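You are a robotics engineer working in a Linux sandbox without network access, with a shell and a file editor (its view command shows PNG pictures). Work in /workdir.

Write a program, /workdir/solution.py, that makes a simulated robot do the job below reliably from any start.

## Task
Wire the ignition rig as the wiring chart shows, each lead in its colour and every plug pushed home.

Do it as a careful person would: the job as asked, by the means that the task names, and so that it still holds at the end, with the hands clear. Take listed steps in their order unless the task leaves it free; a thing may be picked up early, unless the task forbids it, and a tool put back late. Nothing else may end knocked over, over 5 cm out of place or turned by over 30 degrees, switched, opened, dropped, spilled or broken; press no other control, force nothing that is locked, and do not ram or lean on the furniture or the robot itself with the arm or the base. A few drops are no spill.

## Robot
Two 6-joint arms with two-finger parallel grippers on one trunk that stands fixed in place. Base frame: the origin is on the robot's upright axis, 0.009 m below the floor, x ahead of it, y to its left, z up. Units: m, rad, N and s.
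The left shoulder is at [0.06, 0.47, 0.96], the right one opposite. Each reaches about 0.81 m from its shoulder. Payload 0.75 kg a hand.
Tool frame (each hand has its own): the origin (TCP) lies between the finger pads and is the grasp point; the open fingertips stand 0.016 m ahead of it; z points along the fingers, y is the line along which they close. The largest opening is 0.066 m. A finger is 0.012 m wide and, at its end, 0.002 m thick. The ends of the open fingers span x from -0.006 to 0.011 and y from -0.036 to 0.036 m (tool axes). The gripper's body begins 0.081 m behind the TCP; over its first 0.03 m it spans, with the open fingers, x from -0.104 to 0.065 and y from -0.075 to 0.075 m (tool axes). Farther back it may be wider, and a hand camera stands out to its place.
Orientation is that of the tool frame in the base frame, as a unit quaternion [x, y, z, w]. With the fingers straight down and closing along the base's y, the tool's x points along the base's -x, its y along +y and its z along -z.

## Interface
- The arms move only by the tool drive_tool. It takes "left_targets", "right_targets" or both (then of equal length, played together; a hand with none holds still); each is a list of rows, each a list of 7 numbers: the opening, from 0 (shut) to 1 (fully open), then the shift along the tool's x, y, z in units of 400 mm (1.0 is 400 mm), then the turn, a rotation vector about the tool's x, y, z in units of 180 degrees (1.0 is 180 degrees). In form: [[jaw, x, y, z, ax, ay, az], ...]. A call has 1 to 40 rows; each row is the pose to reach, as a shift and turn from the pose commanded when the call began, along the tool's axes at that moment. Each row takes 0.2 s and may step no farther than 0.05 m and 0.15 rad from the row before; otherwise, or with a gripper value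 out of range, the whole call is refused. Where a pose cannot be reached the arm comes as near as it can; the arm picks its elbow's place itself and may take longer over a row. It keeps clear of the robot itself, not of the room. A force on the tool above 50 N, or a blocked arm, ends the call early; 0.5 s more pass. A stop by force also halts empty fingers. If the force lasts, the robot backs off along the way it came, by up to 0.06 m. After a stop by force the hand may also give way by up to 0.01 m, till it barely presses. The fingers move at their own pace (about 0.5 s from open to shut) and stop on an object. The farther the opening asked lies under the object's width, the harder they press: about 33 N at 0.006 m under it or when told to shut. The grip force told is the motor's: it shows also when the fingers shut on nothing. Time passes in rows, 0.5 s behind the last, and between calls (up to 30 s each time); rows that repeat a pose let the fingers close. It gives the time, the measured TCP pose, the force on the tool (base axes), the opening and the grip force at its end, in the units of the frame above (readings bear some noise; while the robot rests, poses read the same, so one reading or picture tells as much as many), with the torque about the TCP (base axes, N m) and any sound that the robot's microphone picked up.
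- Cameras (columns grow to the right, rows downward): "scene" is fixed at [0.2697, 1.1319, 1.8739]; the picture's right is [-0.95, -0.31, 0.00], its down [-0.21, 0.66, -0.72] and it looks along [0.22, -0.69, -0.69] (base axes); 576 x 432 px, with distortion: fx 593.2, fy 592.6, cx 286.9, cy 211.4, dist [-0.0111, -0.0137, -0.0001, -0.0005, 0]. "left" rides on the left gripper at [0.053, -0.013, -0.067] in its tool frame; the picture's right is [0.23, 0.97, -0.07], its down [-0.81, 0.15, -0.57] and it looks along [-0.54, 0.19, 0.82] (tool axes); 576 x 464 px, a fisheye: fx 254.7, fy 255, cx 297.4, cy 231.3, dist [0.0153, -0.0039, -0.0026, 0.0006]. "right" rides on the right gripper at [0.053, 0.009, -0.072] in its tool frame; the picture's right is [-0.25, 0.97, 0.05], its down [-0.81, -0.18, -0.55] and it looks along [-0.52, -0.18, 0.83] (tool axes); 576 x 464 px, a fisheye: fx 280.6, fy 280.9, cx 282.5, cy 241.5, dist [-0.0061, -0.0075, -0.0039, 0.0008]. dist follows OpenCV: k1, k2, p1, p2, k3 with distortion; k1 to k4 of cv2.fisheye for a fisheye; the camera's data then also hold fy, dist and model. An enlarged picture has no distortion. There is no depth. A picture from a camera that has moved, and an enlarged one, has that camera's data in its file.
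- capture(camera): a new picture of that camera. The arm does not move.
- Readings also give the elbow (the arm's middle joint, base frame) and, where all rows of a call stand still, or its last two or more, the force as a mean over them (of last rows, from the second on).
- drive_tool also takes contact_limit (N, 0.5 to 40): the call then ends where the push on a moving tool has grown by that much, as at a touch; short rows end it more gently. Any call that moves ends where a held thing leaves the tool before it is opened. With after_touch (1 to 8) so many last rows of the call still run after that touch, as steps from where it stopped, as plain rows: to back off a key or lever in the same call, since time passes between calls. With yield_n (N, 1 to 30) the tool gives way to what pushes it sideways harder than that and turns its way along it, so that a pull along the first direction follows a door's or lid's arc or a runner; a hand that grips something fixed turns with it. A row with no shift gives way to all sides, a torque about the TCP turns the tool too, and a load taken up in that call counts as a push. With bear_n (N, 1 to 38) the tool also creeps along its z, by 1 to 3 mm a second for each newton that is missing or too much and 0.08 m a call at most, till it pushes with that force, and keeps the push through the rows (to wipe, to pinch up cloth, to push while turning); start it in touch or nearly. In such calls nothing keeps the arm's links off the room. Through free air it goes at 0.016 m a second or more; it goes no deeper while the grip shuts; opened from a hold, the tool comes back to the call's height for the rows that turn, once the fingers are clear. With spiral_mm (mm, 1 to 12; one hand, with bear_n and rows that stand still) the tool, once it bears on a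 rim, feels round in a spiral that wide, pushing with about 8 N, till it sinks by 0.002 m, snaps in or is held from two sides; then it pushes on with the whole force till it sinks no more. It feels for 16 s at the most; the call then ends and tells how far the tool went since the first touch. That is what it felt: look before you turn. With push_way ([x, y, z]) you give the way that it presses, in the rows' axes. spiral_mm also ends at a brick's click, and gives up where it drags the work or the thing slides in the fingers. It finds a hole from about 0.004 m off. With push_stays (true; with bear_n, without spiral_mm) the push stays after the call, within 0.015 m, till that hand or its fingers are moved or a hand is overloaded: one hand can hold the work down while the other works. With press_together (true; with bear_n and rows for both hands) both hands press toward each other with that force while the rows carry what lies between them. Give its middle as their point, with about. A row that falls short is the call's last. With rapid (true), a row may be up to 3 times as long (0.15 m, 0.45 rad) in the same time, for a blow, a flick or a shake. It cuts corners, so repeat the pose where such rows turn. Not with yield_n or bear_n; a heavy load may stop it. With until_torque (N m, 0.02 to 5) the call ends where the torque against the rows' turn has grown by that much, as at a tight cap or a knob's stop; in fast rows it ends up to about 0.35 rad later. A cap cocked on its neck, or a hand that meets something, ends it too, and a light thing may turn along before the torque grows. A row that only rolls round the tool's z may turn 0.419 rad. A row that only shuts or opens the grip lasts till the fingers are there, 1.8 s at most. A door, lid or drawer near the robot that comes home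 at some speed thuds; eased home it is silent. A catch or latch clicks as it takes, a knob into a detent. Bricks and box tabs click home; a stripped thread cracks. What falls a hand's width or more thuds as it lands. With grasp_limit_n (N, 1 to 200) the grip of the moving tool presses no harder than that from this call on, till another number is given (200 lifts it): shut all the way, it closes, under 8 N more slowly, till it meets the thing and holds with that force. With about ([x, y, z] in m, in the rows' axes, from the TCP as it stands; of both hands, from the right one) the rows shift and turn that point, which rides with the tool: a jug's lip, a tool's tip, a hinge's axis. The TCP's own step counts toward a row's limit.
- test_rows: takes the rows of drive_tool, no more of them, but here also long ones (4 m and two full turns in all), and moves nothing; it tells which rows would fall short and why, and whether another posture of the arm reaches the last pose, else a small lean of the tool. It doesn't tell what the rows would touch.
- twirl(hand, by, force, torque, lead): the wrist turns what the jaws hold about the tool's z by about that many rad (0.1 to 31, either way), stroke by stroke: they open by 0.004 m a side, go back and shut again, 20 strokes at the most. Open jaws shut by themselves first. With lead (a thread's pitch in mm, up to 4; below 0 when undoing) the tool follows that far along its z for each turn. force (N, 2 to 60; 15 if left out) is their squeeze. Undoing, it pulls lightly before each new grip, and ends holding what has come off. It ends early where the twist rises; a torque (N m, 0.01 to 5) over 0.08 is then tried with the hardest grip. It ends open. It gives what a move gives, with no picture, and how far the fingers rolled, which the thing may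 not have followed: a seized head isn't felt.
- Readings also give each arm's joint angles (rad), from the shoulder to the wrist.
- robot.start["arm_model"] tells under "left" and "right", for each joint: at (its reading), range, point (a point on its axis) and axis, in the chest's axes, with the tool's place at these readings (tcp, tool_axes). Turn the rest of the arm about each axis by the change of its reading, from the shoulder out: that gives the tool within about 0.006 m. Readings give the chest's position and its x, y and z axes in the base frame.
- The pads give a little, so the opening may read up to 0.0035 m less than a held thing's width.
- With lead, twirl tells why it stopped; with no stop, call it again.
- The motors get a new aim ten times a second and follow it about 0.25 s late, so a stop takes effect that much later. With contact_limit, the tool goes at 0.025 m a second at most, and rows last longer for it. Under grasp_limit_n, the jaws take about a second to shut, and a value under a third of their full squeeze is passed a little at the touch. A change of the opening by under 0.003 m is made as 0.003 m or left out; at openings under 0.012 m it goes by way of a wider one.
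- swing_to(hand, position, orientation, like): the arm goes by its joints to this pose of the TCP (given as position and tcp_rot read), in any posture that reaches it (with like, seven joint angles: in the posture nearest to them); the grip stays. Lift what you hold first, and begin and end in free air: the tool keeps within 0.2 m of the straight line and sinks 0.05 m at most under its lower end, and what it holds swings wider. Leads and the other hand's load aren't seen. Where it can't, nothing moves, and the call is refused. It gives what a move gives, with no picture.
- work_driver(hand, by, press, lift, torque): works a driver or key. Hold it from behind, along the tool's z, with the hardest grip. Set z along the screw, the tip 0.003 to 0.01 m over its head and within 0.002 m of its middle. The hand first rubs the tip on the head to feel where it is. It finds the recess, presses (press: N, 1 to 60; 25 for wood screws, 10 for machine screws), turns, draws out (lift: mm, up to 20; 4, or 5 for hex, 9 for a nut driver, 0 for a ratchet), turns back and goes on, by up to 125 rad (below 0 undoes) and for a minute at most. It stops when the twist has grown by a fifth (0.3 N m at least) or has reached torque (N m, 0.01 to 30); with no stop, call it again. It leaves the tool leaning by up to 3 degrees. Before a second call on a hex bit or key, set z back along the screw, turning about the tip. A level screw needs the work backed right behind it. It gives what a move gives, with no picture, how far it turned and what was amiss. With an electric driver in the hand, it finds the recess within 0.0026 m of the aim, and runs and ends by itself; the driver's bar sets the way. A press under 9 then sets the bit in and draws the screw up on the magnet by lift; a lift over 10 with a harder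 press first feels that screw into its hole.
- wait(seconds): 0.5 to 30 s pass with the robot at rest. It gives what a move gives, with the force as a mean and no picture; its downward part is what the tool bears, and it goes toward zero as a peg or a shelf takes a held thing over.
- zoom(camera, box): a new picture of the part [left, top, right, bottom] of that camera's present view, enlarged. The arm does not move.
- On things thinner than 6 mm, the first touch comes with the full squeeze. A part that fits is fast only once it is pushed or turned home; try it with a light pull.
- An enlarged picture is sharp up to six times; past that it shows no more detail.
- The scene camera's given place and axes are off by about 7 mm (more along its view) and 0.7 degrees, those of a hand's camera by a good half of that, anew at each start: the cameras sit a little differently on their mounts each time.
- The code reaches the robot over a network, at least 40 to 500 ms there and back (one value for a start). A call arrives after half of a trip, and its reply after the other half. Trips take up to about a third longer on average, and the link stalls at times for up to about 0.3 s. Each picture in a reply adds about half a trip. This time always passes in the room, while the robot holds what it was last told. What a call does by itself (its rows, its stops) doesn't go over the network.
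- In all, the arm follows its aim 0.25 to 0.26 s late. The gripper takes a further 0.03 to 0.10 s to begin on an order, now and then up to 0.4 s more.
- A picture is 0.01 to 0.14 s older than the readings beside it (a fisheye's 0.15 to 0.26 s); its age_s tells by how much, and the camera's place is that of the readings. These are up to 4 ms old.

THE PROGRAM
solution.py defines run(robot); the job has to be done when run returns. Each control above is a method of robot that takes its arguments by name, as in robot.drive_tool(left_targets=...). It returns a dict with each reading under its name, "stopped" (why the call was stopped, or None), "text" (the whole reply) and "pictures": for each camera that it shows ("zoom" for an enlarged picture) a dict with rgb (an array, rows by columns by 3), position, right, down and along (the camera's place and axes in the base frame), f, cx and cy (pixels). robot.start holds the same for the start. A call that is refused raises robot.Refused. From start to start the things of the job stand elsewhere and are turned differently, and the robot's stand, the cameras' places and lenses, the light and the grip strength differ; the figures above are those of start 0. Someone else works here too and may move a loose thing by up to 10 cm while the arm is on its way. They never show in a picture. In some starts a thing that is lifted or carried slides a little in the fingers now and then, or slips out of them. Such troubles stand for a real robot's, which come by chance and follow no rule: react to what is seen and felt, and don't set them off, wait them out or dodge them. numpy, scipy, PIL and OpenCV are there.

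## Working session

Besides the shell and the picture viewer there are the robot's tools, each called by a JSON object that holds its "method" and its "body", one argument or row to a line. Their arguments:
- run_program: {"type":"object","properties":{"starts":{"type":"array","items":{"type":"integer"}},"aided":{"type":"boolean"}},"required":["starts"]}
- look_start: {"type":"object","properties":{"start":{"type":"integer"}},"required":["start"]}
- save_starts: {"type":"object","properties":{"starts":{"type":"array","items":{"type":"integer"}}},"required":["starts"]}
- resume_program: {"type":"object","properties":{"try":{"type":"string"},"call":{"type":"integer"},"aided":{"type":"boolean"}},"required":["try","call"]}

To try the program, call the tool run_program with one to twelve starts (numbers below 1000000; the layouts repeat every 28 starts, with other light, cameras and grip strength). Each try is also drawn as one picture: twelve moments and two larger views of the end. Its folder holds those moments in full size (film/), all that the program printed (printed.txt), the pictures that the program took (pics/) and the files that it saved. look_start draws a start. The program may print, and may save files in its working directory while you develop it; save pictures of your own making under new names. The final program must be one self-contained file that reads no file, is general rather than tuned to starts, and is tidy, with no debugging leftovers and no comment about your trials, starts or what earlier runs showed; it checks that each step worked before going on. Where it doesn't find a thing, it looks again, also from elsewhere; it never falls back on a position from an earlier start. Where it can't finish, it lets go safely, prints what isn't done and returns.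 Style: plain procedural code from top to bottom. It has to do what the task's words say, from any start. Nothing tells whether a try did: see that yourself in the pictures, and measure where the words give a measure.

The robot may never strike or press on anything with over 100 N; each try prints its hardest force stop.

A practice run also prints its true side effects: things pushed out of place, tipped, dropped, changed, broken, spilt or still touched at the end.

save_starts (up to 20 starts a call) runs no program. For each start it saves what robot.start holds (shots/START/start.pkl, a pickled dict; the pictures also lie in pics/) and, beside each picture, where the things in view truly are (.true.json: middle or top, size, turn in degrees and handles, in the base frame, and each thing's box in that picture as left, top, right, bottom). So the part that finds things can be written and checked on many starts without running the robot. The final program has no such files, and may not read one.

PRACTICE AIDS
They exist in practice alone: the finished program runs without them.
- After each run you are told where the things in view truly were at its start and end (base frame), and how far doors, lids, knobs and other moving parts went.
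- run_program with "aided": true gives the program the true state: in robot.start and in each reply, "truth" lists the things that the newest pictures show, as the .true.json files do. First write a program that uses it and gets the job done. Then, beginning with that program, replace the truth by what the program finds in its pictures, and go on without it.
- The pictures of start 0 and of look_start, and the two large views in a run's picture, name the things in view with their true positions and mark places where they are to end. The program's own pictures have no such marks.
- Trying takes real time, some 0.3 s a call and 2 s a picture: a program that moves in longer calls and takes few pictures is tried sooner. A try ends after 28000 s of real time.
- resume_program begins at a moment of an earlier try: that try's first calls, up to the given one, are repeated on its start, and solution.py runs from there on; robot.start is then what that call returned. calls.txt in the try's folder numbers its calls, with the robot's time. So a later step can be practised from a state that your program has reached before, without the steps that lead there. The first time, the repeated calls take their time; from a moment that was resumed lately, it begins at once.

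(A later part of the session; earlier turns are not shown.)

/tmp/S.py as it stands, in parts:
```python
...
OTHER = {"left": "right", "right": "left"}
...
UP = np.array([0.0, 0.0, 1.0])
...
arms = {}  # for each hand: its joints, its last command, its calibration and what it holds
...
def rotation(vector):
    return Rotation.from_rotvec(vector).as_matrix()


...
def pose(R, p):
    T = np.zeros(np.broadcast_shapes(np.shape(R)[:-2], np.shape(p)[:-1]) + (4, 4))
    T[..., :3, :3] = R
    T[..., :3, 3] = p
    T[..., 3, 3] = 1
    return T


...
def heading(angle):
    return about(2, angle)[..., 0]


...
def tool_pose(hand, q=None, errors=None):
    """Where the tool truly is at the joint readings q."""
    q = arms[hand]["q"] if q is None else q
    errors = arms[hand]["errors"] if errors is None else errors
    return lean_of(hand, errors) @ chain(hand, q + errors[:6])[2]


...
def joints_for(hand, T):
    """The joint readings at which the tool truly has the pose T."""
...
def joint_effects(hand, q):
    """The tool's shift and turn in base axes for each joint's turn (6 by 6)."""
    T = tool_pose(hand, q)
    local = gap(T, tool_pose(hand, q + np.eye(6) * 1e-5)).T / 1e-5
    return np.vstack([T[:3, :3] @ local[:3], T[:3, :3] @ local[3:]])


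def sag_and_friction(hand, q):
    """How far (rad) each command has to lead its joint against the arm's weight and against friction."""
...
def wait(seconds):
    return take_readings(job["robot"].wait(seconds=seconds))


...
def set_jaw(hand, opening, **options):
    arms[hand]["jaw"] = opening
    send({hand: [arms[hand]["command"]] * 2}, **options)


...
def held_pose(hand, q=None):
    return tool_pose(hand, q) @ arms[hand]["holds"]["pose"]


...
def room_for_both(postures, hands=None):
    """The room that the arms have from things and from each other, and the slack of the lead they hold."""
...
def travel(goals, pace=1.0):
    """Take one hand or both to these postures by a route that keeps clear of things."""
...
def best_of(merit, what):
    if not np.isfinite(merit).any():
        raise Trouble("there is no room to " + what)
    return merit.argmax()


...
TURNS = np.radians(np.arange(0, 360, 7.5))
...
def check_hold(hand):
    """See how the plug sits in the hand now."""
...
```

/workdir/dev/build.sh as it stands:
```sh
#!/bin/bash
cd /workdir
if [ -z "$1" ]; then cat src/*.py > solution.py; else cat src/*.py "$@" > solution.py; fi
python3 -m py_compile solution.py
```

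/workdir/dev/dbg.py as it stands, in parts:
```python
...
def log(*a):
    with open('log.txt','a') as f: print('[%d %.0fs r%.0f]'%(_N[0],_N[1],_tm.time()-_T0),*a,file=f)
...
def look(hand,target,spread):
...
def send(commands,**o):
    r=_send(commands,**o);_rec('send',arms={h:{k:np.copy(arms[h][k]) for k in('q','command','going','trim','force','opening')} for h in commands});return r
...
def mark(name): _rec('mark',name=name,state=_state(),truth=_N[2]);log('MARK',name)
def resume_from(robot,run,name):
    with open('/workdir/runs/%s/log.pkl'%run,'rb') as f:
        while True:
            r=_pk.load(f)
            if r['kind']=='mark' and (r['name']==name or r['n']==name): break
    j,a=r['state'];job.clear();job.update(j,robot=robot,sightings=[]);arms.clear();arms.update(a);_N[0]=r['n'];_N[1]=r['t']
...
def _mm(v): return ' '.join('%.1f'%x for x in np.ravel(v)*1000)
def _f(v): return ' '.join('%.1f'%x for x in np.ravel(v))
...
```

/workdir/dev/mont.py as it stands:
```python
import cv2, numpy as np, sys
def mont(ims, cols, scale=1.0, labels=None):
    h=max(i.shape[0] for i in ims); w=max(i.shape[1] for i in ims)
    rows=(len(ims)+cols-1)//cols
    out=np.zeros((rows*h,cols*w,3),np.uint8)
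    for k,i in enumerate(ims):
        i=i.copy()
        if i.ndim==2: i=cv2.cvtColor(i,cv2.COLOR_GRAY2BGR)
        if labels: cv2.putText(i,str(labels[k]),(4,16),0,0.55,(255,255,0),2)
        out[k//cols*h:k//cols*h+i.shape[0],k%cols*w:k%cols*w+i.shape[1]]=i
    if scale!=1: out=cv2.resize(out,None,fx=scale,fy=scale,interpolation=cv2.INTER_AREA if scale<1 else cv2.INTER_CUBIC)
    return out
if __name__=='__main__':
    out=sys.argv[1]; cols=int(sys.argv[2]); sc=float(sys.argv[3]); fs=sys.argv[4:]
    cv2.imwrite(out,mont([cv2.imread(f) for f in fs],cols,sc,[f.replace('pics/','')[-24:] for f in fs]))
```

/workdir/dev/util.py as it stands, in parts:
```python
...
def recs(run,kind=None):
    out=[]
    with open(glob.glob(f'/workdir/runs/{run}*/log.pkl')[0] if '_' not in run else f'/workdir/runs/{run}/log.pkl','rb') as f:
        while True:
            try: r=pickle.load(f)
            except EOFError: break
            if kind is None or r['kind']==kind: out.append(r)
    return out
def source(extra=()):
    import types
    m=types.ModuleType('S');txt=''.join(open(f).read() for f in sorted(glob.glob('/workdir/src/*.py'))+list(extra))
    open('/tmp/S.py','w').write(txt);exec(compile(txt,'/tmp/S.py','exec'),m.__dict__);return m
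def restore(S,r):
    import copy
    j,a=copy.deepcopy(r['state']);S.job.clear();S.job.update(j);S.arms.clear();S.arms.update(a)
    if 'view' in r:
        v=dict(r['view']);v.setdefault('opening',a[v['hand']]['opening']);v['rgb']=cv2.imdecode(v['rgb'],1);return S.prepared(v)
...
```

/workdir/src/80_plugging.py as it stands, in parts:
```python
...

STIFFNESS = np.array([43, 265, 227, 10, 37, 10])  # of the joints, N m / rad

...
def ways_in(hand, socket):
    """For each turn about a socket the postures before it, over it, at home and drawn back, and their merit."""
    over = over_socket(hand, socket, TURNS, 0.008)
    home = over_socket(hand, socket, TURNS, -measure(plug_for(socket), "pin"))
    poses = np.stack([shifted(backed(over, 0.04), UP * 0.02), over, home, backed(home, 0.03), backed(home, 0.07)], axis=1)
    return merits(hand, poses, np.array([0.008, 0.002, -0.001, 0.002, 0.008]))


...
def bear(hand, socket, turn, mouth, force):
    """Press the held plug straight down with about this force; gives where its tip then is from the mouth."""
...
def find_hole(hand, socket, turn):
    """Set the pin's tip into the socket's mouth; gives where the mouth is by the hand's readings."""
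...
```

View /workdir/v/m.png

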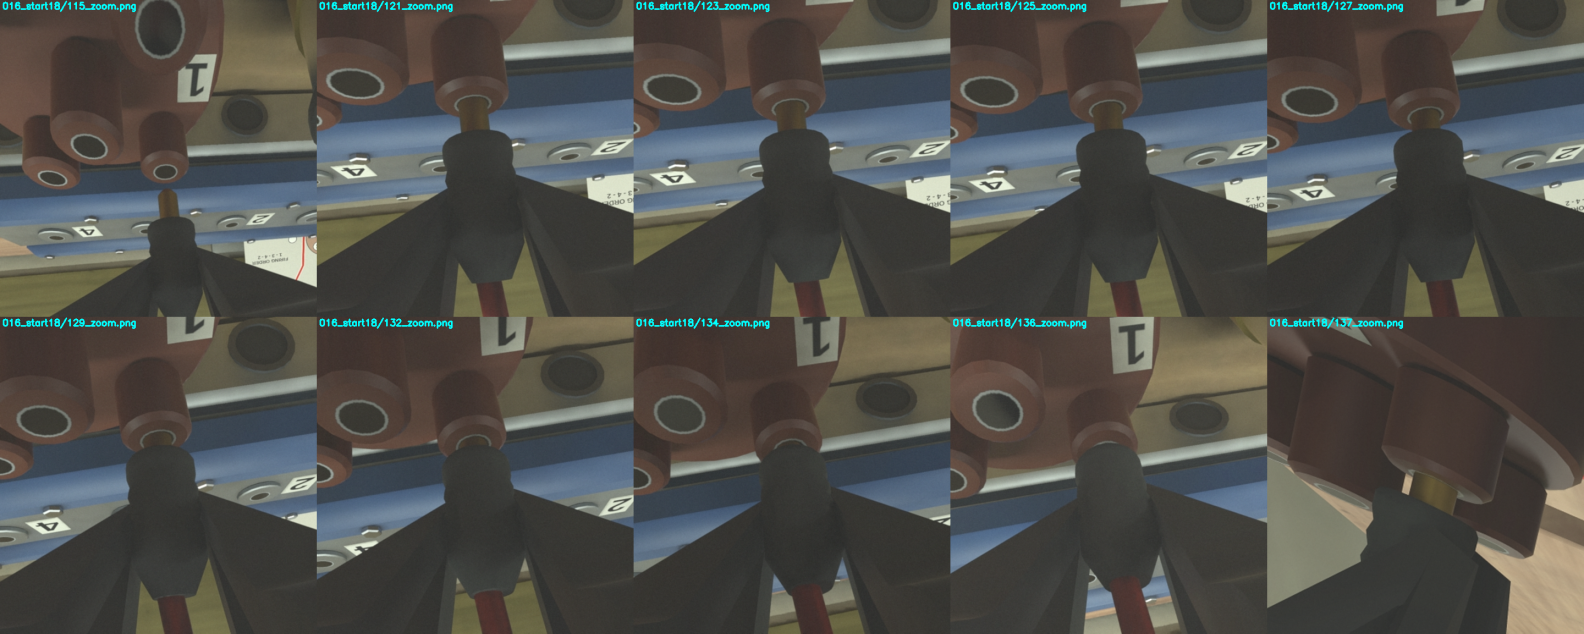

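```bash
cd /workdir && cat > dev/t1.py <<'E'
from util import *
S=source()
for run,h in (('016_start18','right'),('014_start18','left')):
    r=[r for r in recs(run,'mark')][-1];restore(S,r)
    calls={r['n']:r['reply'] for r in recs(run,'call')};q0=None
    for r in recs(run,'send')[2:]:
        if h not in r['arms']: continue
        a=r['arms'][h];q=a['q'];c=calls[r['n']]
        if q0 is None: q0=q
        W=np.concatenate([c[h+'_wrist_force'],c[h+'_torque']]);tau=-S.joint_effects(h,q).T@W
        sag,fr=S.sag_and_friction(h,q)
        print(r['n'],'dq',((q-q0)*1000).round(),'lead',((a['command']-q-sag)*1000).round(),'tau',tau.round(2),W.round(1)[:3],c[h+'_finger_force'])
    print(q,S.joint_effects(h,q)[2])
E
cd dev && python3 t1.py
```

```text
88 dq [0. 0. 0. 0. 0. 0.] lead [-4. 11. 19. -9. -9. 15.] tau [-0.42  2.32  1.81  0.49  0.44  0.07] [0.8 2.4 3.8] 21.4
89 dq [ 0.  3.  6. -4. -5.  9.] lead [ 4.  9. 17. -9. -6. 12.] tau [ 0.27  1.68  0.68  0.27 -0.21  0.07] [-0.5 -1.5  2.9] 21.4
90 dq [ -0.   7.  14. -12. -16.  21.] lead [  7.  11.  18. -12.  -5.  16.] tau [-0.11  1.71  1.49  0.36  0.4   0.02] [1.4 2.4 2.8] 20.7
91 dq [  0.   7.  17. -14. -17.  33.] lead [ 2. 19. 16. 12. -2.  4.] tau [ 1.05  2.75  1.11  0.7  -0.47  0.14] [-0.1 -3.   4.6] 21.2
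93 dq [ -6.   7.  13.  13. -21.  29.] lead [ 6. 29. 19. 34.  7. -3.] tau [ 1.12  5.96  4.09  1.37  0.55 -0.1 ] [2.8 1.2 9. ] 20.7
95 dq [-12.   4.  13.  40. -26.  27.] lead [11. 41. 25. 43. 15. -2.] tau [1.01 8.51 6.54 2.08 1.55 0.01] [ 5.6  5.  12.7] 20.9
97 dq [-17.   3.  10.  70. -26.  24.] lead [16. 51. 31. 46. 18. -2.] tau [2.42 9.65 5.92 2.17 0.54 0.03] [ 3.5 -1.9 14.8] 21.0
99 dq [-32.  15. -41. 183.  10. -62.] lead [20. 63. 34. 50. 26. -2.] tau [ 3.17 10.55  6.03  2.32  0.5   0.03] [ 3.1 -4.6 16.1] 21.2
101 dq [ -64.   47. -147.  365.   91. -211.] lead [25. 71. 36. 47. 35.  2.] tau [ 3.79 11.82  6.42  2.38  0.59  0.02] [ 2.7 -6.6 18.1] 21.3
103 dq [ -96.   94. -269.  515.  192. -327.] lead [25. 79. 32. 45. 44. -5.] tau [ 3.77 11.78  5.99  2.01  0.37 -0.06] [ 1.2 -8.3 18.1] 20.7
105 dq [-125.  153. -401.  630.  298. -419.] lead [24. 69. 34. 31. 46.  1.] tau [ 3.28 10.18  5.58  1.61  0.89 -0.04] [ 2.4 -5.4 15.2] 21.2
[ 1.0251  0.9194  0.6581 -0.3022  1.1555  0.8919] [ 0.0005 -0.6467 -0.3727 -0.0422 -0.0708 -0.    ]
81 dq [0. 0. 0. 0. 0. 0.] lead [ 3. 14. -8.  5. -2. -4.] tau [-0.68  1.   -1.23  0.45 -1.09  0.03] [-7.   2.2  2.6] 21.0
84 dq [ -38.   96.   63.  366.  185. -375.] lead [-10.  11.   9.   7.   3.  -6.] tau [-0.08  1.08  1.02 -0.35 -0.13 -0.04] [ 1.7 -0.9  2.1] 21.3
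85 dq [ -37.   96.   67.  371.  185. -382.] lead [-10.  14.   6.   5.   5.  -2.] tau [-0.5   1.51  0.73 -0.15 -0.51  0.01] [-0.6 -0.6  3.1] 20.7
86 dq [ -39.  114.   63.  375.  194. -394.] lead [-9. 12. -4.  9.  1. -6.] tau [-1.63  1.3  -1.04  0.61 -1.2  -0.03] [-7.4  0.2  3.5] 21.3
87 dq [ -38.  115.   60.  370.  192. -405.] lead [ -3.  19.   9. -16. -10.  -2.] tau [-0.94  3.41  1.55 -0.64 -1.28 -0.05] [-2.  -1.2  6.7] 21.1
88 dq [ -37.  115.   60.  370.  191. -407.] lead [ -4.  21.   9. -14.  -8.  -2.] tau [-0.51  2.92  1.99 -0.83 -0.94 -0.05] [ 1.  -1.5  5.4] 20.7
89 dq [ -38.  115.   51.  347.  188. -405.] lead [ -3.  28.  22. -26. -16.  -4.] tau [ 0.08  5.36  4.55 -1.87 -1.19  0.04] [ 5.5 -2.3  9.3] 21.1
90 dq [ -34.  109.   52.  337.  175. -415.] lead [ -7.  40.  25. -50. -16.   5.] tau [-0.91  8.11  6.59 -2.72 -2.04  0.09] [ 6.5 -5.1 14. ] 21.2
91 dq [ -34.  106.   49.  317.  169. -415.] lead [ -7.  50.  32. -63. -21.   6.] tau [-0.73 10.04  7.73 -3.16 -2.58  0.24] [ 6.2 -4.5 17.3] 20.4
92 dq [ -34.  106.   45.  303.  167. -417.] lead [ -7.  57.  40. -83. -31.   8.] tau [-0.88 13.16  9.66 -4.12 -3.45  0.  ] [ 6.9 -5.2 23.6] 20.9
93 dq [ -34.  103.   41.  279.  160. -415.] lead [ -7.  67.  48. -92. -35.   6.] tau [-1.15 14.96 10.76 -4.6  -3.88 -0.02] [ 7.  -5.8 27.1] 21.7
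94 dq [ -34.  103.   41.  277.  158. -415.] lead [ -7.  70.  48. -86. -32.   4.] tau [-1.28 15.11 10.87 -4.58 -3.99 -0.04] [ 7.2 -5.9 27.5] 20.7
95 dq [ -35.  102.   36.  262.  151. -408.] lead [  -5.   78.   57. -104.  -37.   -2.] tau [-1.09 17.11 12.55 -5.38 -4.22 -0.15] [ 9.3 -6.6 31.2] 21.0
96 dq [ -36.  102.   32.  249.  145. -407.] lead [  -4.   85.   65. -123.  -42.   -4.] tau [-1.26 19.14 14.8  -6.33 -4.3  -0.25] [13.6 -9.  34.7] 21.0
97 dq [ -36.  102.   32.  246.  140. -407.] lead [  -5.   89.   64. -116.  -37.   -6.] tau [-1.33 18.54 14.43 -6.17 -4.1  -0.34] [13.7 -9.2 33.8] 20.5
[ 0.1431  0.6009  1.7562  1.653   0.9687 -2.4157] [-0.0008 -0.5183 -0.302   0.1166  0.1246  0.    ]
```

```bash
cd /workdir && cat > dev/t1.py <<'E'
from util import *
S=source()
for run,h in (('011_start18','left'),('011_start18','right'),('013_start18','left'),('013_start18','right'),('014_start18','left'),('016_start18','right'),('009_start7','left'),('009_start7','right')):
    r=recs(run,'end')[-1];restore(S,r)
    calls={r['n']:r['reply'] for r in recs(run,'call')};X=[];Y=[]
    for r in recs(run,'send'):
        if h not in r['arms'] or r['n'] not in calls: continue
        if run[:3]=='016' and r['n']>96: continue
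        a=r['arms'][h];q=a['q'];c=calls[r['n']]
        W=np.concatenate([c[h+'_wrist_force'],c[h+'_torque']]);tau=-S.joint_effects(h,q).T@W
        X.append(a['command']-q-S.sag_and_friction(h,q)[0]);Y.append(tau)
    if len(X)<5: continue
    X=np.array(X);Y=np.array(Y)
    f=[np.polyfit(Y[:,k],X[:,k],1) for k in range(6)]
    print(run,h,len(X),'K',np.array([1/a[0] for a in f]).round(),'off',np.array([a[1]*1000 for a in f]).round(1),'res',np.array([np.std(X[:,k]-np.polyval(f[k],Y[:,k]))*1000 for k in range(6)]).round(1),'range',np.ptp(Y,axis=0).round(1))
E
cd dev && python3 t1.py
```

```text
011_start18 left 118 K [293. 209. 248. 101. 241.  10.] off [-2.2  1.   4.1 -7.7  0.5  6.8] res [4.7 5.3 4.1 9.6 7.4 8.6] range [ 2.5 14.6  8.7  1.4  4.6  0.3]
011_start18 right 6 K [   68.   564.  1423. -8768.   711.    20.] off [ 0.2  1.5  4.6  0.5 -1.5 -1.3] res [3.  7.6 1.9 1.3 2.5 1.7] range [0.9 2.9 6.1 0.4 4.5 0.2]
013_start18 left 15 K [  346.    86.   261.   159. -1152.    22.] off [-0.1  8.9 -0.5 -0.2 -1.4 -0.5] res [5.4 9.4 2.1 3.1 2.9 3.2] range [2.2 2.7 5.3 0.8 3.8 0.2]
013_start18 right 10 K [  141.   851.   296.    65. -1269.    35.] off [-1.2  4.9  7.7  3.  -6.6 -1.1] res [4.8 5.2 2.6 2.3 2.5 3.7] range [3.2 3.1 5.6 1.1 4.  0.2]
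014_start18 left 17 K [508. 240. 237.  51.  96.  49.] off [-4.2  6.6  1.7  2.4  6.1 -0.9] res [3.2 2.5 2.3 5.4 4.8 4.8] range [ 2.2 18.6 17.   6.9  4.2  0.6]
016_start18 right 8 K [-27989.    192.    378.     39.    365.     20.] off [  3.1  -0.   10.8 -10.5  -3.1   6.2] res [5.6 5.8 4.2 8.3 7.3 6.2] range [2.8 9.8 8.1 2.3 4.4 0.2]
009_start7 left 34 K [  308.  1429.   352.  -287. -3850.    16.] off [ 0.2  1.2  4.3 -0.3 -2.2  1.6] res [ 5.  12.8  4.8  5.8  4.4  5.7] range [3.4 4.5 8.1 1.4 6.7 0.4]
009_start7 right 35 K [  213.   426.   299.  -284. -1119.    23.] off [1.  2.3 2.  0.1 0.  0.5] res [ 4.2 10.9  4.2  3.7  3.4  4.4] range [2.2 3.9 7.5 1.1 5.9 0.3]
```

```bash
cd /workdir && sed -i 's/STIFFNESS = np.array(\[43, 265, 227, 10, 37, 10\])/STIFFNESS = np.array([100, 240, 235, 50, 100, 20])/' src/80_plugging.py
cat > dev/e9.py <<'E'
def run(robot):
    resume_from(robot,'014_start18',80);h='right';s='far left tower'
    wait(.5);check_hold('left');check_hold(h)
    for h,s in (('right','far left tower'),('left','cylinder 1')):
        q, merit = ways_in(h, s)
        choice = best_of(merit+np.where(room_for_both({h:q[:,1]})>0.002,0,-np.inf), "reach");turn=TURNS[choice];log(choice)
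        travel({h: q[choice, 0]}, 0.6)
        mouth=find_hole(h,s,turn);mark('in')
        H=arms[h]['holds']['pose'].copy()
        for F in (2,5,8,8,11,11,14,14,17,20,23):
            bear(h,s,turn,mouth,F);check_hold(h);log('   ->',_mm(held_pose(h)[:3,3]-mouth),_f(np.degrees(held_pose(h)[:2,2])));arms[h]['holds']['pose']=H.copy()
        look(OTHER[h],mouth,.15)
        bear(h,s,turn,mouth,0)
E
dev/build.sh dev/e9.py dev/dbg.py
```

```text
(no output)
```

{"method": "resume_program", "body": {
  "try": "014_start18",
  "call": 80
}}

```text
start 18: the program ran to its end; ended at 250 s after 67 calls; force stops 0; side effects: ig lead1 a is still touched; ig lead1 b is still touched; picture: runs/017_start18/film.png
truly, at the start (base frame, m): red plug lead middle [0.541, 0.46, 0.749]; short black plug middle [0.516, 0.36, 0.753], turned 158.0 degrees; long black plug middle [0.555, 0.342, 0.756], turned 50.0 degrees; red plug lead middle [0.36, 0.4, 0.749]; short black plug middle [0.421, 0.31, 0.753], turned 80.0 degrees; long black plug middle [0.462, 0.345, 0.756], turned 171.0 degrees; red plug lead middle [0.457, -0.375, 0.749]; short black plug middle [0.454, -0.262, 0.753], turned 107.0 degrees; long black plug middle [0.518, -0.278, 0.756], turned 146.0 degrees; red plug lead middle [0.652, -0.311, 0.749]; short black plug middle [0.58, -0.23, 0.753], turned 90.0 degrees; long black plug middle [0.623, -0.199, 0.756], turned 168.0 degrees; blue coil lead middle [0.324, 0.037, 0.749]; short black plug middle [0.249, 0.154, 0.753], turned 50.0 degrees; short black plug middle [0.344, -0.105, 0.753], turned 169.0 degrees; yellow wire middle [0.229, 0.378, 0.748]
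truly, at the end (base frame, m): red plug lead middle [0.506, 0.136, 0.979]; short black plug middle [0.445, 0.049, 0.898], turned 87.0 degrees; long black plug middle [0.56, 0.228, 0.877], turned 112.0 degrees; red plug lead middle [0.359, 0.4, 0.749]; short black plug middle [0.421, 0.31, 0.753], turned 69.0 degrees; long black plug middle [0.462, 0.345, 0.756], turned 121.0 degrees; red plug lead middle [0.457, -0.375, 0.749]; short black plug middle [0.454, -0.262, 0.753], turned 107.0 degrees; long black plug middle [0.518, -0.278, 0.756], turned 146.0 degrees; red plug lead middle [0.652, -0.311, 0.749]; short black plug middle [0.58, -0.23, 0.753], turned 90.0 degrees; long black plug middle [0.623, -0.199, 0.756], turned 168.0 degrees; blue coil lead middle [0.324, 0.037, 0.749]; short black plug middle [0.249, 0.154, 0.753], turned 50.0 degrees; short black plug middle [0.344, -0.105, 0.753], turned 169.0 degrees; yellow wire middle [0.229, 0.378, 0.748]
```

```bash
cd /workdir; cut -c1-400 runs/017_start18/log.txt
```

```text
[82 184s r31]  hold left fit 0.51 38.3 0.2 31.2 phi 56.2 open 20.8
[83 184s r33]  hold right fit 0.59 31.0 1.2 26.0 phi 49.0 open 16.0
[83 184s r33] 34
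[85 190s r44]   steer 8.0 -> 0.6 0.8 9.2 F -6.2 -11.5 1.5
[86 190s r45]  hold right fit 0.91 31.3 1.3 25.6 phi 49.6 open 16.8
[87 190s r46]   mouth 1.1 1.5 0.9 15 True
[88 192s r49]   steer 5.0 -> 0.4 0.3 5.1 F -0.7 -1.9 2.8
[89 193s r50]   steer 3.5 -> 0.4 0.2 4.2 F 1.4 3.6 3.4
[90 194s r53]   steer -3.0 -> 0.6 0.3 -2.8 F 1.6 1.3 2.9
[90 194s r53] MARK in
[91 196s r56]   bear 2 -> -0.5 0.1 -4.1 F -3.7 -7.2 4.5 tilt 0.2 -0.0
[92 196s r57]  hold right fit 0.83 31.2 1.2 25.7 phi 49.3 open 17.0
[92 196s r57]    -> -0.4 0.0 -4.1 0.5 -0.1
[93 198s r60]   bear 5 -> -0.2 0.3 -5.3 F -1.2 -3.4 7.6 tilt 0.4 -0.0
[94 198s r61]  hold right fit 0.80 31.3 1.2 25.5 phi 49.6 open 17.0
[94 198s r61]    -> -0.2 0.2 -5.2 0.4 -0.2
[95 199s r64]   bear 8 -> -0.5 0.2 -5.8 F 2.8 5.1 12.0 tilt 0.3 0.0
[96 199s r65]  hold right fit 0.80 31.4 1.2 25.4 phi 49.8 open 17.0
[96 199s r65]    -> -0.6 0.0 -5.8 0.2 -0.2
[97 201s r68]   bear 8 -> -0.4 0.2 -9.3 F 1.1 -0.6 9.9 tilt 0.2 -0.0
[98 201s r69]  hold right fit 0.73 31.3 1.2 25.5 phi 49.7 open 16.8
[98 201s r69]    -> -0.5 0.1 -9.3 0.2 -0.2
[99 203s r71]   bear 11 -> 0.1 0.7 -10.4 F 2.8 6.5 16.1 tilt 0.3 0.2
[100 203s r72]  hold right fit 0.74 31.5 1.1 25.2 phi 50.3 open 17.0
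[100 203s r72]    -> -0.2 0.5 -10.3 -0.3 -0.3
[101 205s r75]   bear 11 -> 0.1 0.7 -10.5 F 2.5 4.7 16.1 tilt 0.3 0.2
[102 205s r76]  hold right fit 0.73 31.6 1.1 25.0 phi 50.7 open 17.0
[102 205s r76]    -> -0.4 0.4 -10.4 -0.6 -0.4
[103 207s r79]   bear 14 -> 0.0 0.8 -10.7 F -0.1 -4.2 15.0 tilt 0.3 0.2
[104 207s r80]  hold right fit 0.69 31.6 1.1 25.0 phi 50.8 open 16.8
[104 207s r80]    -> -0.5 0.4 -10.6 -0.7 -0.4
[105 209s r82]   bear 14 -> 0.0 0.7 -10.8 F -0.7 -4.4 14.9 tilt 0.3 0.2
[106 209s r83]  hold right fit 0.70 31.7 1.1 24.9 phi 51.0 open 16.8
[106 209s r83]    -> -0.6 0.3 -10.6 -0.9 -0.6
[107 210s r86]   bear 17 -> -0.0 0.8 -10.8 F 1.2 1.4 19.2 tilt 0.2 0.3
[108 210s r87]  hold right fit 0.72 31.7 1.1 24.9 phi 51.1 open 16.8
[108 210s r87]    -> -0.8 0.4 -10.6 -1.0 -0.5
[109 212s r89]   bear 20 -> -0.1 0.8 -11.0 F 1.6 1.5 22.7 tilt 0.2 0.3
[110 212s r91]  hold right fit 0.70 31.7 1.1 24.9 phi 50.8 open 16.8
[110 212s r91]    -> -0.7 0.4 -10.9 -0.8 -0.4
[111 214s r93]   bear 23 -> -0.1 1.1 -11.5 F 0.9 -0.7 25.7 tilt 0.1 0.5
[112 214s r94]  hold right fit 0.68 31.7 1.1 24.9 phi 50.9 open 16.8
[112 214s r94]    -> -0.8 0.7 -11.4 -1.0 -0.3
[114 216s r98]   bear 0 -> 0.1 0.7 -11.3 F 0.6 -1.9 3.5 tilt 0.2 0.3
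[114 216s r98] 45
[116 220s r107]   steer 8.0 -> -0.6 -0.9 8.2 F -8.3 2.1 2.0
[117 220s r108]  hold left fit 0.85 39.9 -0.4 25.2 phi 65.9 open 21.7
[118 220s r109]   mouth -0.2 -0.5 -0.2 8 True
[119 223s r114]   steer 5.0 -> 0.3 -0.5 3.0 F 0.2 -1.4 2.4
[120 224s r116]   steer 3.5 -> -1.3 -0.4 1.8 F 2.5 -0.4 1.0
[121 225s r118]   steer 2.5 -> 0.3 -0.7 3.1 F -8.0 1.1 2.3
[122 226s r120]   steer 2.0 -> 0.4 0.1 2.3 F 0.5 -0.5 3.0
[123 227s r122]   steer -3.0 -> 0.8 0.7 -1.8 F -7.7 1.7 2.9
[123 227s r122] MARK in
[124 228s r125]   bear 2 -> -0.9 -0.6 -3.4 F -1.3 -0.9 3.9 tilt 0.1 -0.1
[125 228s r127]  hold left fit 0.73 39.9 -0.3 25.1 phi 66.1 open 22.0
[125 228s r127]    -> -0.9 -0.4 -3.4 0.1 0.0
[126 230s r129]   bear 5 -> -0.7 -0.8 -3.6 F -4.5 -0.1 8.2 tilt 0.2 -0.2
[127 230s r130]  hold left fit 0.74 40.0 -0.3 25.0 phi 66.2 open 22.0
[127 230s r130]    -> -0.7 -0.5 -3.6 0.2 0.0
[128 232s r133]   bear 8 -> -0.3 -0.9 -4.0 F -3.2 -1.5 9.6 tilt 0.2 -0.2
[129 232s r134]  hold left fit 0.75 39.9 -0.3 25.1 phi 66.0 open 22.0
[129 232s r134]    -> -0.3 -0.8 -3.9 0.3 -0.1
[130 234s r138]   bear 8 -> -0.4 -0.9 -6.6 F -1.7 -0.9 8.3 tilt 0.0 -0.0
[131 234s r139]  hold left fit 0.71 39.9 -0.3 25.1 phi 66.0 open 22.0
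[131 234s r139]    -> -0.4 -0.8 -6.5 0.1 0.1
[132 236s r142]   bear 11 -> -0.3 -1.1 -7.6 F -4.6 -1.8 13.6 tilt 0.1 -0.0
[133 236s r143]  hold left fit 0.69 40.0 -0.3 25.0 phi 66.1 open 22.0
[133 236s r143]    -> -0.3 -0.9 -7.6 0.2 0.2
[134 238s r146]   bear 11 -> -0.3 -1.0 -8.4 F -3.4 -0.8 15.3 tilt 0.1 -0.0
[135 238s r147]  hold left fit 0.69 39.9 -0.3 25.1 phi 66.0 open 22.0
[135 238s r147]    -> -0.2 -0.9 -8.3 0.2 0.1
[136 240s r151]   bear 14 -> -0.3 -1.0 -9.5 F -0.5 0.7 17.8 tilt 0.1 -0.1
[137 240s r152]  hold left fit 0.69 39.8 -0.2 25.2 phi 65.9 open 22.0
[137 240s r152]    -> -0.1 -1.0 -9.5 0.3 -0.1
[138 242s r154]   bear 14 -> -0.0 -1.0 -10.3 F -1.7 0.5 18.8 tilt 0.1 -0.1
[139 242s r156]  hold left fit 0.69 39.9 -0.3 25.1 phi 66.0 open 22.0
[139 242s r156]    -> 0.0 -0.8 -10.3 0.3 0.0
[140 244s r159]   bear 17 -> -0.1 -0.9 -10.9 F -0.7 -0.6 21.2 tilt 0.3 -0.1
[141 244s r160]  hold left fit 0.69 39.9 -0.3 25.2 phi 65.9 open 22.0
[141 244s r160]    -> -0.0 -0.9 -10.8 0.5 -0.0
[142 246s r163]   bear 20 -> -0.1 -0.7 -11.7 F 0.7 -1.7 21.4 tilt 0.2 -0.0
[143 246s r164]  hold left fit 0.67 39.9 -0.2 25.1 phi 66.0 open 22.0
[143 246s r164]    -> -0.1 -0.5 -11.7 0.3 0.1
[144 248s r167]   bear 23 -> -0.1 -0.7 -12.3 F -1.3 -0.8 28.1 tilt 0.3 -0.0
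[145 248s r168]  hold left fit 0.68 39.9 -0.3 25.1 phi 66.0 open 22.0
[145 248s r168]    -> -0.1 -0.6 -12.3 0.4 0.1
[147 250s r172]   bear 0 -> -0.4 -0.8 -12.3 F -0.8 0.9 3.5 tilt 0.1 -0.1
[147 250s r172] END real 172 cpu 8
```

```bash
cd /workdir && cat > dev/e9.py <<'E'
def wiggle(h,mouth,amp,kind):
    a=arms[h];c=a['command'];P=held_pose(h);T=tool_pose(h);q0=joints_for(h,T);rows=[]
    for k in range(1,13):
        d=heading(k*np.pi/3)*amp*min(1,k/2,(12-k)/3)
        R=rotation(d) if kind=='rock' else np.eye(3)
        M=pose(R,mouth-R@mouth+(d if kind=='shift' else 0))
        rows.append(c+joints_for(h,M@T)-q0)
    send({h:rows});log('  wiggle',kind,amp,_mm(held_pose(h)[:3,3]-mouth),_f(a['force']),_f(np.degrees(held_pose(h)[:2,2])))
def run(robot):
    resume_from(robot,'014_start18',80)
    wait(.5);check_hold('left');check_hold('right')
    for h,s in (('left','cylinder 1'),('right','far left tower')):
        q, merit = ways_in(h, s)
        choice = best_of(merit+np.where(room_for_both({h:q[:,1]})>0.002,0,-np.inf), "reach");turn=TURNS[choice];log(choice)
        travel({h: q[choice, 0]}, 0.6)
        mouth=find_hole(h,s,turn);mark('in')
        for F in (5,9,9,11): bear(h,s,turn,mouth,F)
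        wait(4);log('  wait',_mm(held_pose(h)[:3,3]-mouth))
        for kind,amp in (('shift',.003),('rock',.02),('rock',.04),('rock',.06),('rock',.06)):
            wiggle(h,mouth,amp,kind);bear(h,s,turn,mouth,12)
        check_hold(h);log('   ->',_mm(held_pose(h)[:3,3]-mouth),_f(np.degrees(held_pose(h)[:2,2])))
        bear(h,s,turn,mouth,0);look(OTHER[h],mouth+UP*.02,.25);look(h,mouth+UP*.02,.5)
        set_jaw(h,arms[h]['opening']+.009);look(OTHER[h],mouth+UP*.02,.25);look(h,mouth+UP*.02,.5)
        set_jaw(h,0)
E
dev/build.sh dev/e9.py dev/dbg.py
```

```text
(no output)
```

{"method": "resume_program", "body": {
  "try": "014_start18",
  "call": 80
}}

```text
start 18: the program ran to its end; ended at 285 s after 66 calls; force stops 0; side effects: ig lead1 a is still touched; ig lead1 b is still touched; picture: runs/018_start18/film.png
truly, at the start (base frame, m): red plug lead middle [0.541, 0.46, 0.749]; short black plug middle [0.516, 0.36, 0.753], turned 158.0 degrees; long black plug middle [0.555, 0.342, 0.756], turned 50.0 degrees; red plug lead middle [0.36, 0.4, 0.749]; short black plug middle [0.421, 0.31, 0.753], turned 80.0 degrees; long black plug middle [0.462, 0.345, 0.756], turned 171.0 degrees; red plug lead middle [0.457, -0.375, 0.749]; short black plug middle [0.454, -0.262, 0.753], turned 107.0 degrees; long black plug middle [0.518, -0.278, 0.756], turned 146.0 degrees; red plug lead middle [0.652, -0.311, 0.749]; short black plug middle [0.58, -0.23, 0.753], turned 90.0 degrees; long black plug middle [0.623, -0.199, 0.756], turned 168.0 degrees; blue coil lead middle [0.324, 0.037, 0.749]; short black plug middle [0.249, 0.154, 0.753], turned 50.0 degrees; short black plug middle [0.344, -0.105, 0.753], turned 169.0 degrees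; yellow wire middle [0.229, 0.378, 0.748]
truly, at the end (base frame, m): red plug lead middle [0.506, 0.136, 0.975]; short black plug middle [0.445, 0.049, 0.896], turned 85.0 degrees; long black plug middle [0.56, 0.228, 0.873], turned 110.0 degrees; red plug lead middle [0.359, 0.4, 0.749]; short black plug middle [0.421, 0.31, 0.753], turned 69.0 degrees; long black plug middle [0.462, 0.345, 0.756], turned 121.0 degrees; red plug lead middle [0.457, -0.375, 0.749]; short black plug middle [0.454, -0.262, 0.753], turned 107.0 degrees; long black plug middle [0.518, -0.278, 0.756], turned 146.0 degrees; red plug lead middle [0.652, -0.311, 0.749]; short black plug middle [0.58, -0.23, 0.753], turned 90.0 degrees; long black plug middle [0.623, -0.199, 0.756], turned 168.0 degrees; blue coil lead middle [0.324, 0.037, 0.749]; short black plug middle [0.249, 0.154, 0.753], turned 50.0 degrees; short black plug middle [0.344, -0.105, 0.753], turned 169.0 degrees; yellow wire middle [0.229, 0.378, 0.748]
```

```bash
cd /workdir; cut -c1-300 runs/018_start18/log.txt;  python3 dev/mont.py v/m.png 4 .65 $(ls runs/018_start18/pics/*zoom.png | tail -11 | sed -n '1,4p;8,11p')
```

```text
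[82 184s r31]  hold left fit 0.51 38.3 0.2 31.2 phi 56.2 open 20.8
[83 184s r33]  hold right fit 0.59 31.0 1.2 26.0 phi 49.0 open 16.0
[83 184s r33] 45
[85 190s r43]   steer 8.0 -> 0.5 -0.6 8.8 F -8.7 1.2 1.9
[86 190s r44]  hold left fit 0.83 39.8 -0.6 25.3 phi 65.8 open 21.7
[87 190s r45]   mouth -0.1 -0.5 -0.3 8 True
[88 192s r50]   steer 5.0 -> 0.3 -0.5 4.4 F 0.2 -2.2 3.1
[89 194s r51]   steer 3.5 -> -0.2 -0.4 2.6 F 1.0 -0.7 4.5
[90 195s r54]   steer -3.0 -> -0.0 -0.5 -3.3 F 0.7 -1.7 3.6
[90 195s r54] MARK in
[91 196s r56]   bear 5 -> 0.3 0.0 -3.7 F -1.8 -1.4 8.4 tilt 0.3 -0.2
[92 198s r58]   bear 9 -> 0.5 0.3 -6.8 F 2.6 -1.7 10.5 tilt 0.3 0.1
[93 199s r61]   bear 9 -> 0.4 0.1 -7.6 F -1.6 1.2 13.1 tilt 0.4 -0.0
[94 200s r63]   bear 11 -> 0.3 0.4 -11.4 F -1.2 -1.7 10.3 tilt 0.1 0.0
[95 205s r70]   wait 0.2 0.5 -11.6
[96 208s r75]   wiggle shift 0.003 0.2 0.5 -11.9 1.1 0.1 10.3 0.2 -0.1
[97 210s r77]   bear 12 -> 0.7 0.2 -12.0 F -1.5 0.2 17.1 tilt 0.3 -0.3
[98 213s r83]   wiggle rock 0.02 0.7 0.2 -13.6 -0.1 -0.2 13.3 0.2 -0.5
[99 214s r85]   bear 12 -> 0.8 0.1 -13.9 F -1.0 -1.0 13.3 tilt 0.2 -0.5
[100 217s r91]   wiggle rock 0.04 0.6 -0.2 -15.2 -0.9 -0.6 11.8 0.3 -0.6
[101 218s r93]   bear 12 -> 0.6 -0.2 -15.5 F 0.0 -0.2 14.7 tilt 0.3 -0.5
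[102 222s r100]   wiggle rock 0.06 0.6 -0.5 -17.4 -1.2 -1.3 12.6 0.3 -0.5
[103 223s r102]   bear 12 -> 0.5 -0.5 -17.6 F -2.2 -0.9 13.7 tilt 0.2 -0.5
[104 226s r108]   wiggle rock 0.06 0.7 -0.3 -19.4 -1.1 -0.6 12.0 0.2 -0.3
[105 228s r110]   bear 12 -> 0.6 -0.3 -19.5 F 1.0 -0.7 13.6 tilt 0.2 -0.3
[106 228s r112]  hold left fit 0.59 36.7 -0.3 23.3 phi 65.8 open 22.0
[106 228s r112]    -> 0.6 0.3 -15.8 0.5 -0.2
[107 230s r115]   bear 0 -> 0.5 0.2 -15.9 F -4.0 0.8 4.2 tilt 0.5 -0.1
[113 234s r124] 34
[115 238s r133]   steer 8.0 -> 0.2 1.5 8.5 F -6.0 -12.7 1.5
[116 238s r134]  hold right fit 0.91 32.7 1.0 23.7 phi 53.9 open 16.8
[117 238s r136]   mouth 0.8 1.5 0.8 15 True
[118 241s r139]   steer 5.0 -> 0.1 0.9 5.8 F 6.4 15.0 -4.2
[119 242s r141]   steer 3.5 -> 0.6 0.7 5.2 F 1.6 2.3 3.4
[120 243s r144]   steer 2.5 -> -0.5 -1.9 1.0 F 2.7 2.8 3.1
[121 244s r146]   steer 2.0 -> 0.4 0.2 1.9 F -4.4 -12.0 -0.1
[122 245s r149]   steer -3.0 -> 0.5 0.7 -1.6 F 2.3 1.6 2.9
[123 246s r152]   bear 1.5 -> 0.1 0.6 -4.4 F -0.5 0.5 4.0 tilt 0.4 -0.0
[123 246s r152] MARK in
[124 248s r154]   bear 5 -> 0.3 0.2 -5.1 F 0.5 0.5 10.4 tilt 0.4 0.3
[125 249s r157]   bear 9 -> -0.1 -0.2 -9.2 F -0.1 -3.2 9.6 tilt 0.1 -0.0
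[126 251s r159]   bear 9 -> -0.1 -0.0 -9.5 F 1.3 1.4 12.9 tilt 0.1 -0.0
[127 252s r161]   bear 11 -> 0.4 0.2 -10.1 F -0.7 -1.6 16.6 tilt 0.2 0.2
[128 257s r168]   wait 0.6 0.3 -10.2
[129 260s r174]   wiggle shift 0.003 1.1 0.4 -10.4 0.4 -0.2 13.4 0.4 0.4
[130 261s r176]   bear 12 -> 1.0 0.3 -10.4 F 0.9 -2.1 13.4 tilt 0.4 0.2
[131 264s r183]   wiggle rock 0.02 1.0 0.7 -11.0 1.5 -0.1 14.2 0.4 0.1
[132 266s r185]   bear 12 -> 1.0 0.6 -11.0 F 1.2 3.5 15.1 tilt 0.4 0.1
[133 269s r193]   wiggle rock 0.04 1.3 0.5 -11.6 -0.4 -3.2 14.5 0.6 0.3
[134 270s r195]   bear 12 -> 1.2 0.5 -11.6 F 2.0 4.5 15.1 tilt 0.6 0.3
[135 273s r203]   wiggle rock 0.06 1.1 0.1 -12.6 1.6 -1.6 13.4 0.5 0.2
[136 275s r205]   bear 12 -> 1.1 0.1 -12.5 F 2.1 3.5 14.2 tilt 0.4 0.1
[137 278s r213]   wiggle rock 0.06 1.1 0.3 -14.0 0.0 -1.2 13.5 0.2 0.2
[138 279s r215]   bear 12 -> 1.1 0.3 -14.1 F 1.5 0.3 13.7 tilt 0.1 0.2
[139 279s r217]  hold right fit 0.61 32.0 1.1 22.0 phi 54.3 open 16.5
[139 279s r217]    -> 0.1 0.1 -12.6 -0.3 0.4
[140 281s r219]   bear 0 -> 0.4 0.1 -12.5 F -4.1 -10.8 4.2 tilt 0.0 0.4
[146 285s r228] END real 228 cpu 4
```

View /workdir/v/m.png

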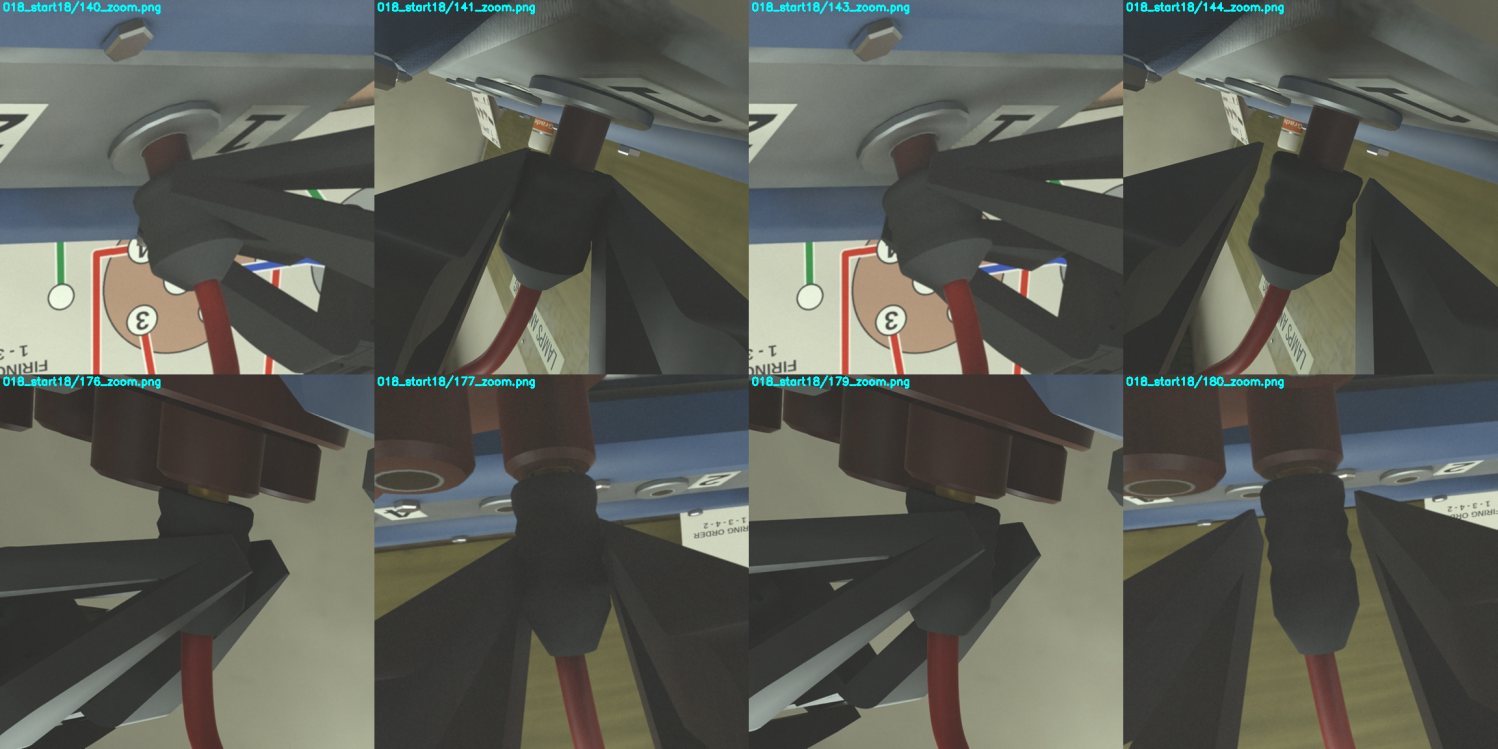

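```bash
cd /workdir && cat > dev/e9.py <<'E'
def twist(h,mouth,amp):
    a=arms[h];c=a['command'];T=tool_pose(h);q0=joints_for(h,T);rows=[]
    for k in range(1,17):
        R=rotation(UP*amp*np.sin(k*np.pi/4))
        rows.append(c+joints_for(h,pose(R,mouth-R@mouth)@T)-q0)
    send({h:rows});log('  twist',amp,_mm(held_pose(h)[:3,3]-mouth),_f(a['force']),_f(np.degrees(held_pose(h)[:2,2])))
def run(robot):
    resume_from(robot,'014_start18',80)
    wait(.5);check_hold('left');check_hold('right')
    for h,s in (('left','cylinder 1'),('right','far left tower')):
      try:
        q, merit = ways_in(h, s)
        choice = best_of(merit+np.where(room_for_both({h:q[:,1]})>0.002,0,-np.inf), "reach");turn=TURNS[choice];log(choice)
        travel({h: q[choice, 0]}, 0.6)
        mouth=find_hole(h,s,turn);mark('in')
        for F in (5,9,9,11): bear(h,s,turn,mouth,F)
        mouth[:2]=held_pose(h)[:2,3]
        for F in (12,12,12,16,16,20,20,24,28,32):
            bear(h,s,turn,mouth,F)
            if F<22: twist(h,mouth,.1)
            check_hold(h);log('   ->',_mm(held_pose(h)[:3,3]-mouth),_f(np.degrees(held_pose(h)[:2,2])))
        bear(h,s,turn,mouth,0)
      except Trouble as e: log(e)
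      look(OTHER[h],mouth+UP*.02,.25);look(h,mouth+UP*.02,.5)
E
dev/build.sh dev/e9.py dev/dbg.py
```

```text
(no output)
```

{"method": "resume_program", "body": {
  "try": "014_start18",
  "call": 80
}}

```text
start 18: the program ran to its end; ended at 293 s after 76 calls; force stops 0; side effects: ig lead1 a is still touched; ig lead1 b is still touched; picture: runs/019_start18/film.png
truly, at the start (base frame, m): red plug lead middle [0.541, 0.46, 0.749]; short black plug middle [0.516, 0.36, 0.753], turned 158.0 degrees; long black plug middle [0.555, 0.342, 0.756], turned 50.0 degrees; red plug lead middle [0.36, 0.4, 0.749]; short black plug middle [0.421, 0.31, 0.753], turned 80.0 degrees; long black plug middle [0.462, 0.345, 0.756], turned 171.0 degrees; red plug lead middle [0.457, -0.375, 0.749]; short black plug middle [0.454, -0.262, 0.753], turned 107.0 degrees; long black plug middle [0.518, -0.278, 0.756], turned 146.0 degrees; red plug lead middle [0.652, -0.311, 0.749]; short black plug middle [0.58, -0.23, 0.753], turned 90.0 degrees; long black plug middle [0.623, -0.199, 0.756], turned 168.0 degrees; blue coil lead middle [0.324, 0.037, 0.749]; short black plug middle [0.249, 0.154, 0.753], turned 50.0 degrees; short black plug middle [0.344, -0.105, 0.753], turned 169.0 degrees; yellow wire middle [0.229, 0.378, 0.748]
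truly, at the end (base frame, m): red plug lead middle [0.503, 0.138, 0.969]; short black plug middle [0.445, 0.049, 0.894], turned 52.0 degrees; long black plug middle [0.56, 0.228, 0.862], turned 105.0 degrees; red plug lead middle [0.359, 0.4, 0.749]; short black plug middle [0.421, 0.31, 0.753], turned 69.0 degrees; long black plug middle [0.462, 0.345, 0.756], turned 121.0 degrees; red plug lead middle [0.457, -0.375, 0.749]; short black plug middle [0.454, -0.262, 0.753], turned 107.0 degrees; long black plug middle [0.518, -0.278, 0.756], turned 146.0 degrees; red plug lead middle [0.652, -0.311, 0.749]; short black plug middle [0.58, -0.23, 0.753], turned 90.0 degrees; long black plug middle [0.623, -0.199, 0.756], turned 168.0 degrees; blue coil lead middle [0.324, 0.037, 0.749]; short black plug middle [0.249, 0.154, 0.753], turned 50.0 degrees; short black plug middle [0.344, -0.105, 0.753], turned 169.0 degrees; yellow wire middle [0.229, 0.378, 0.748]
```

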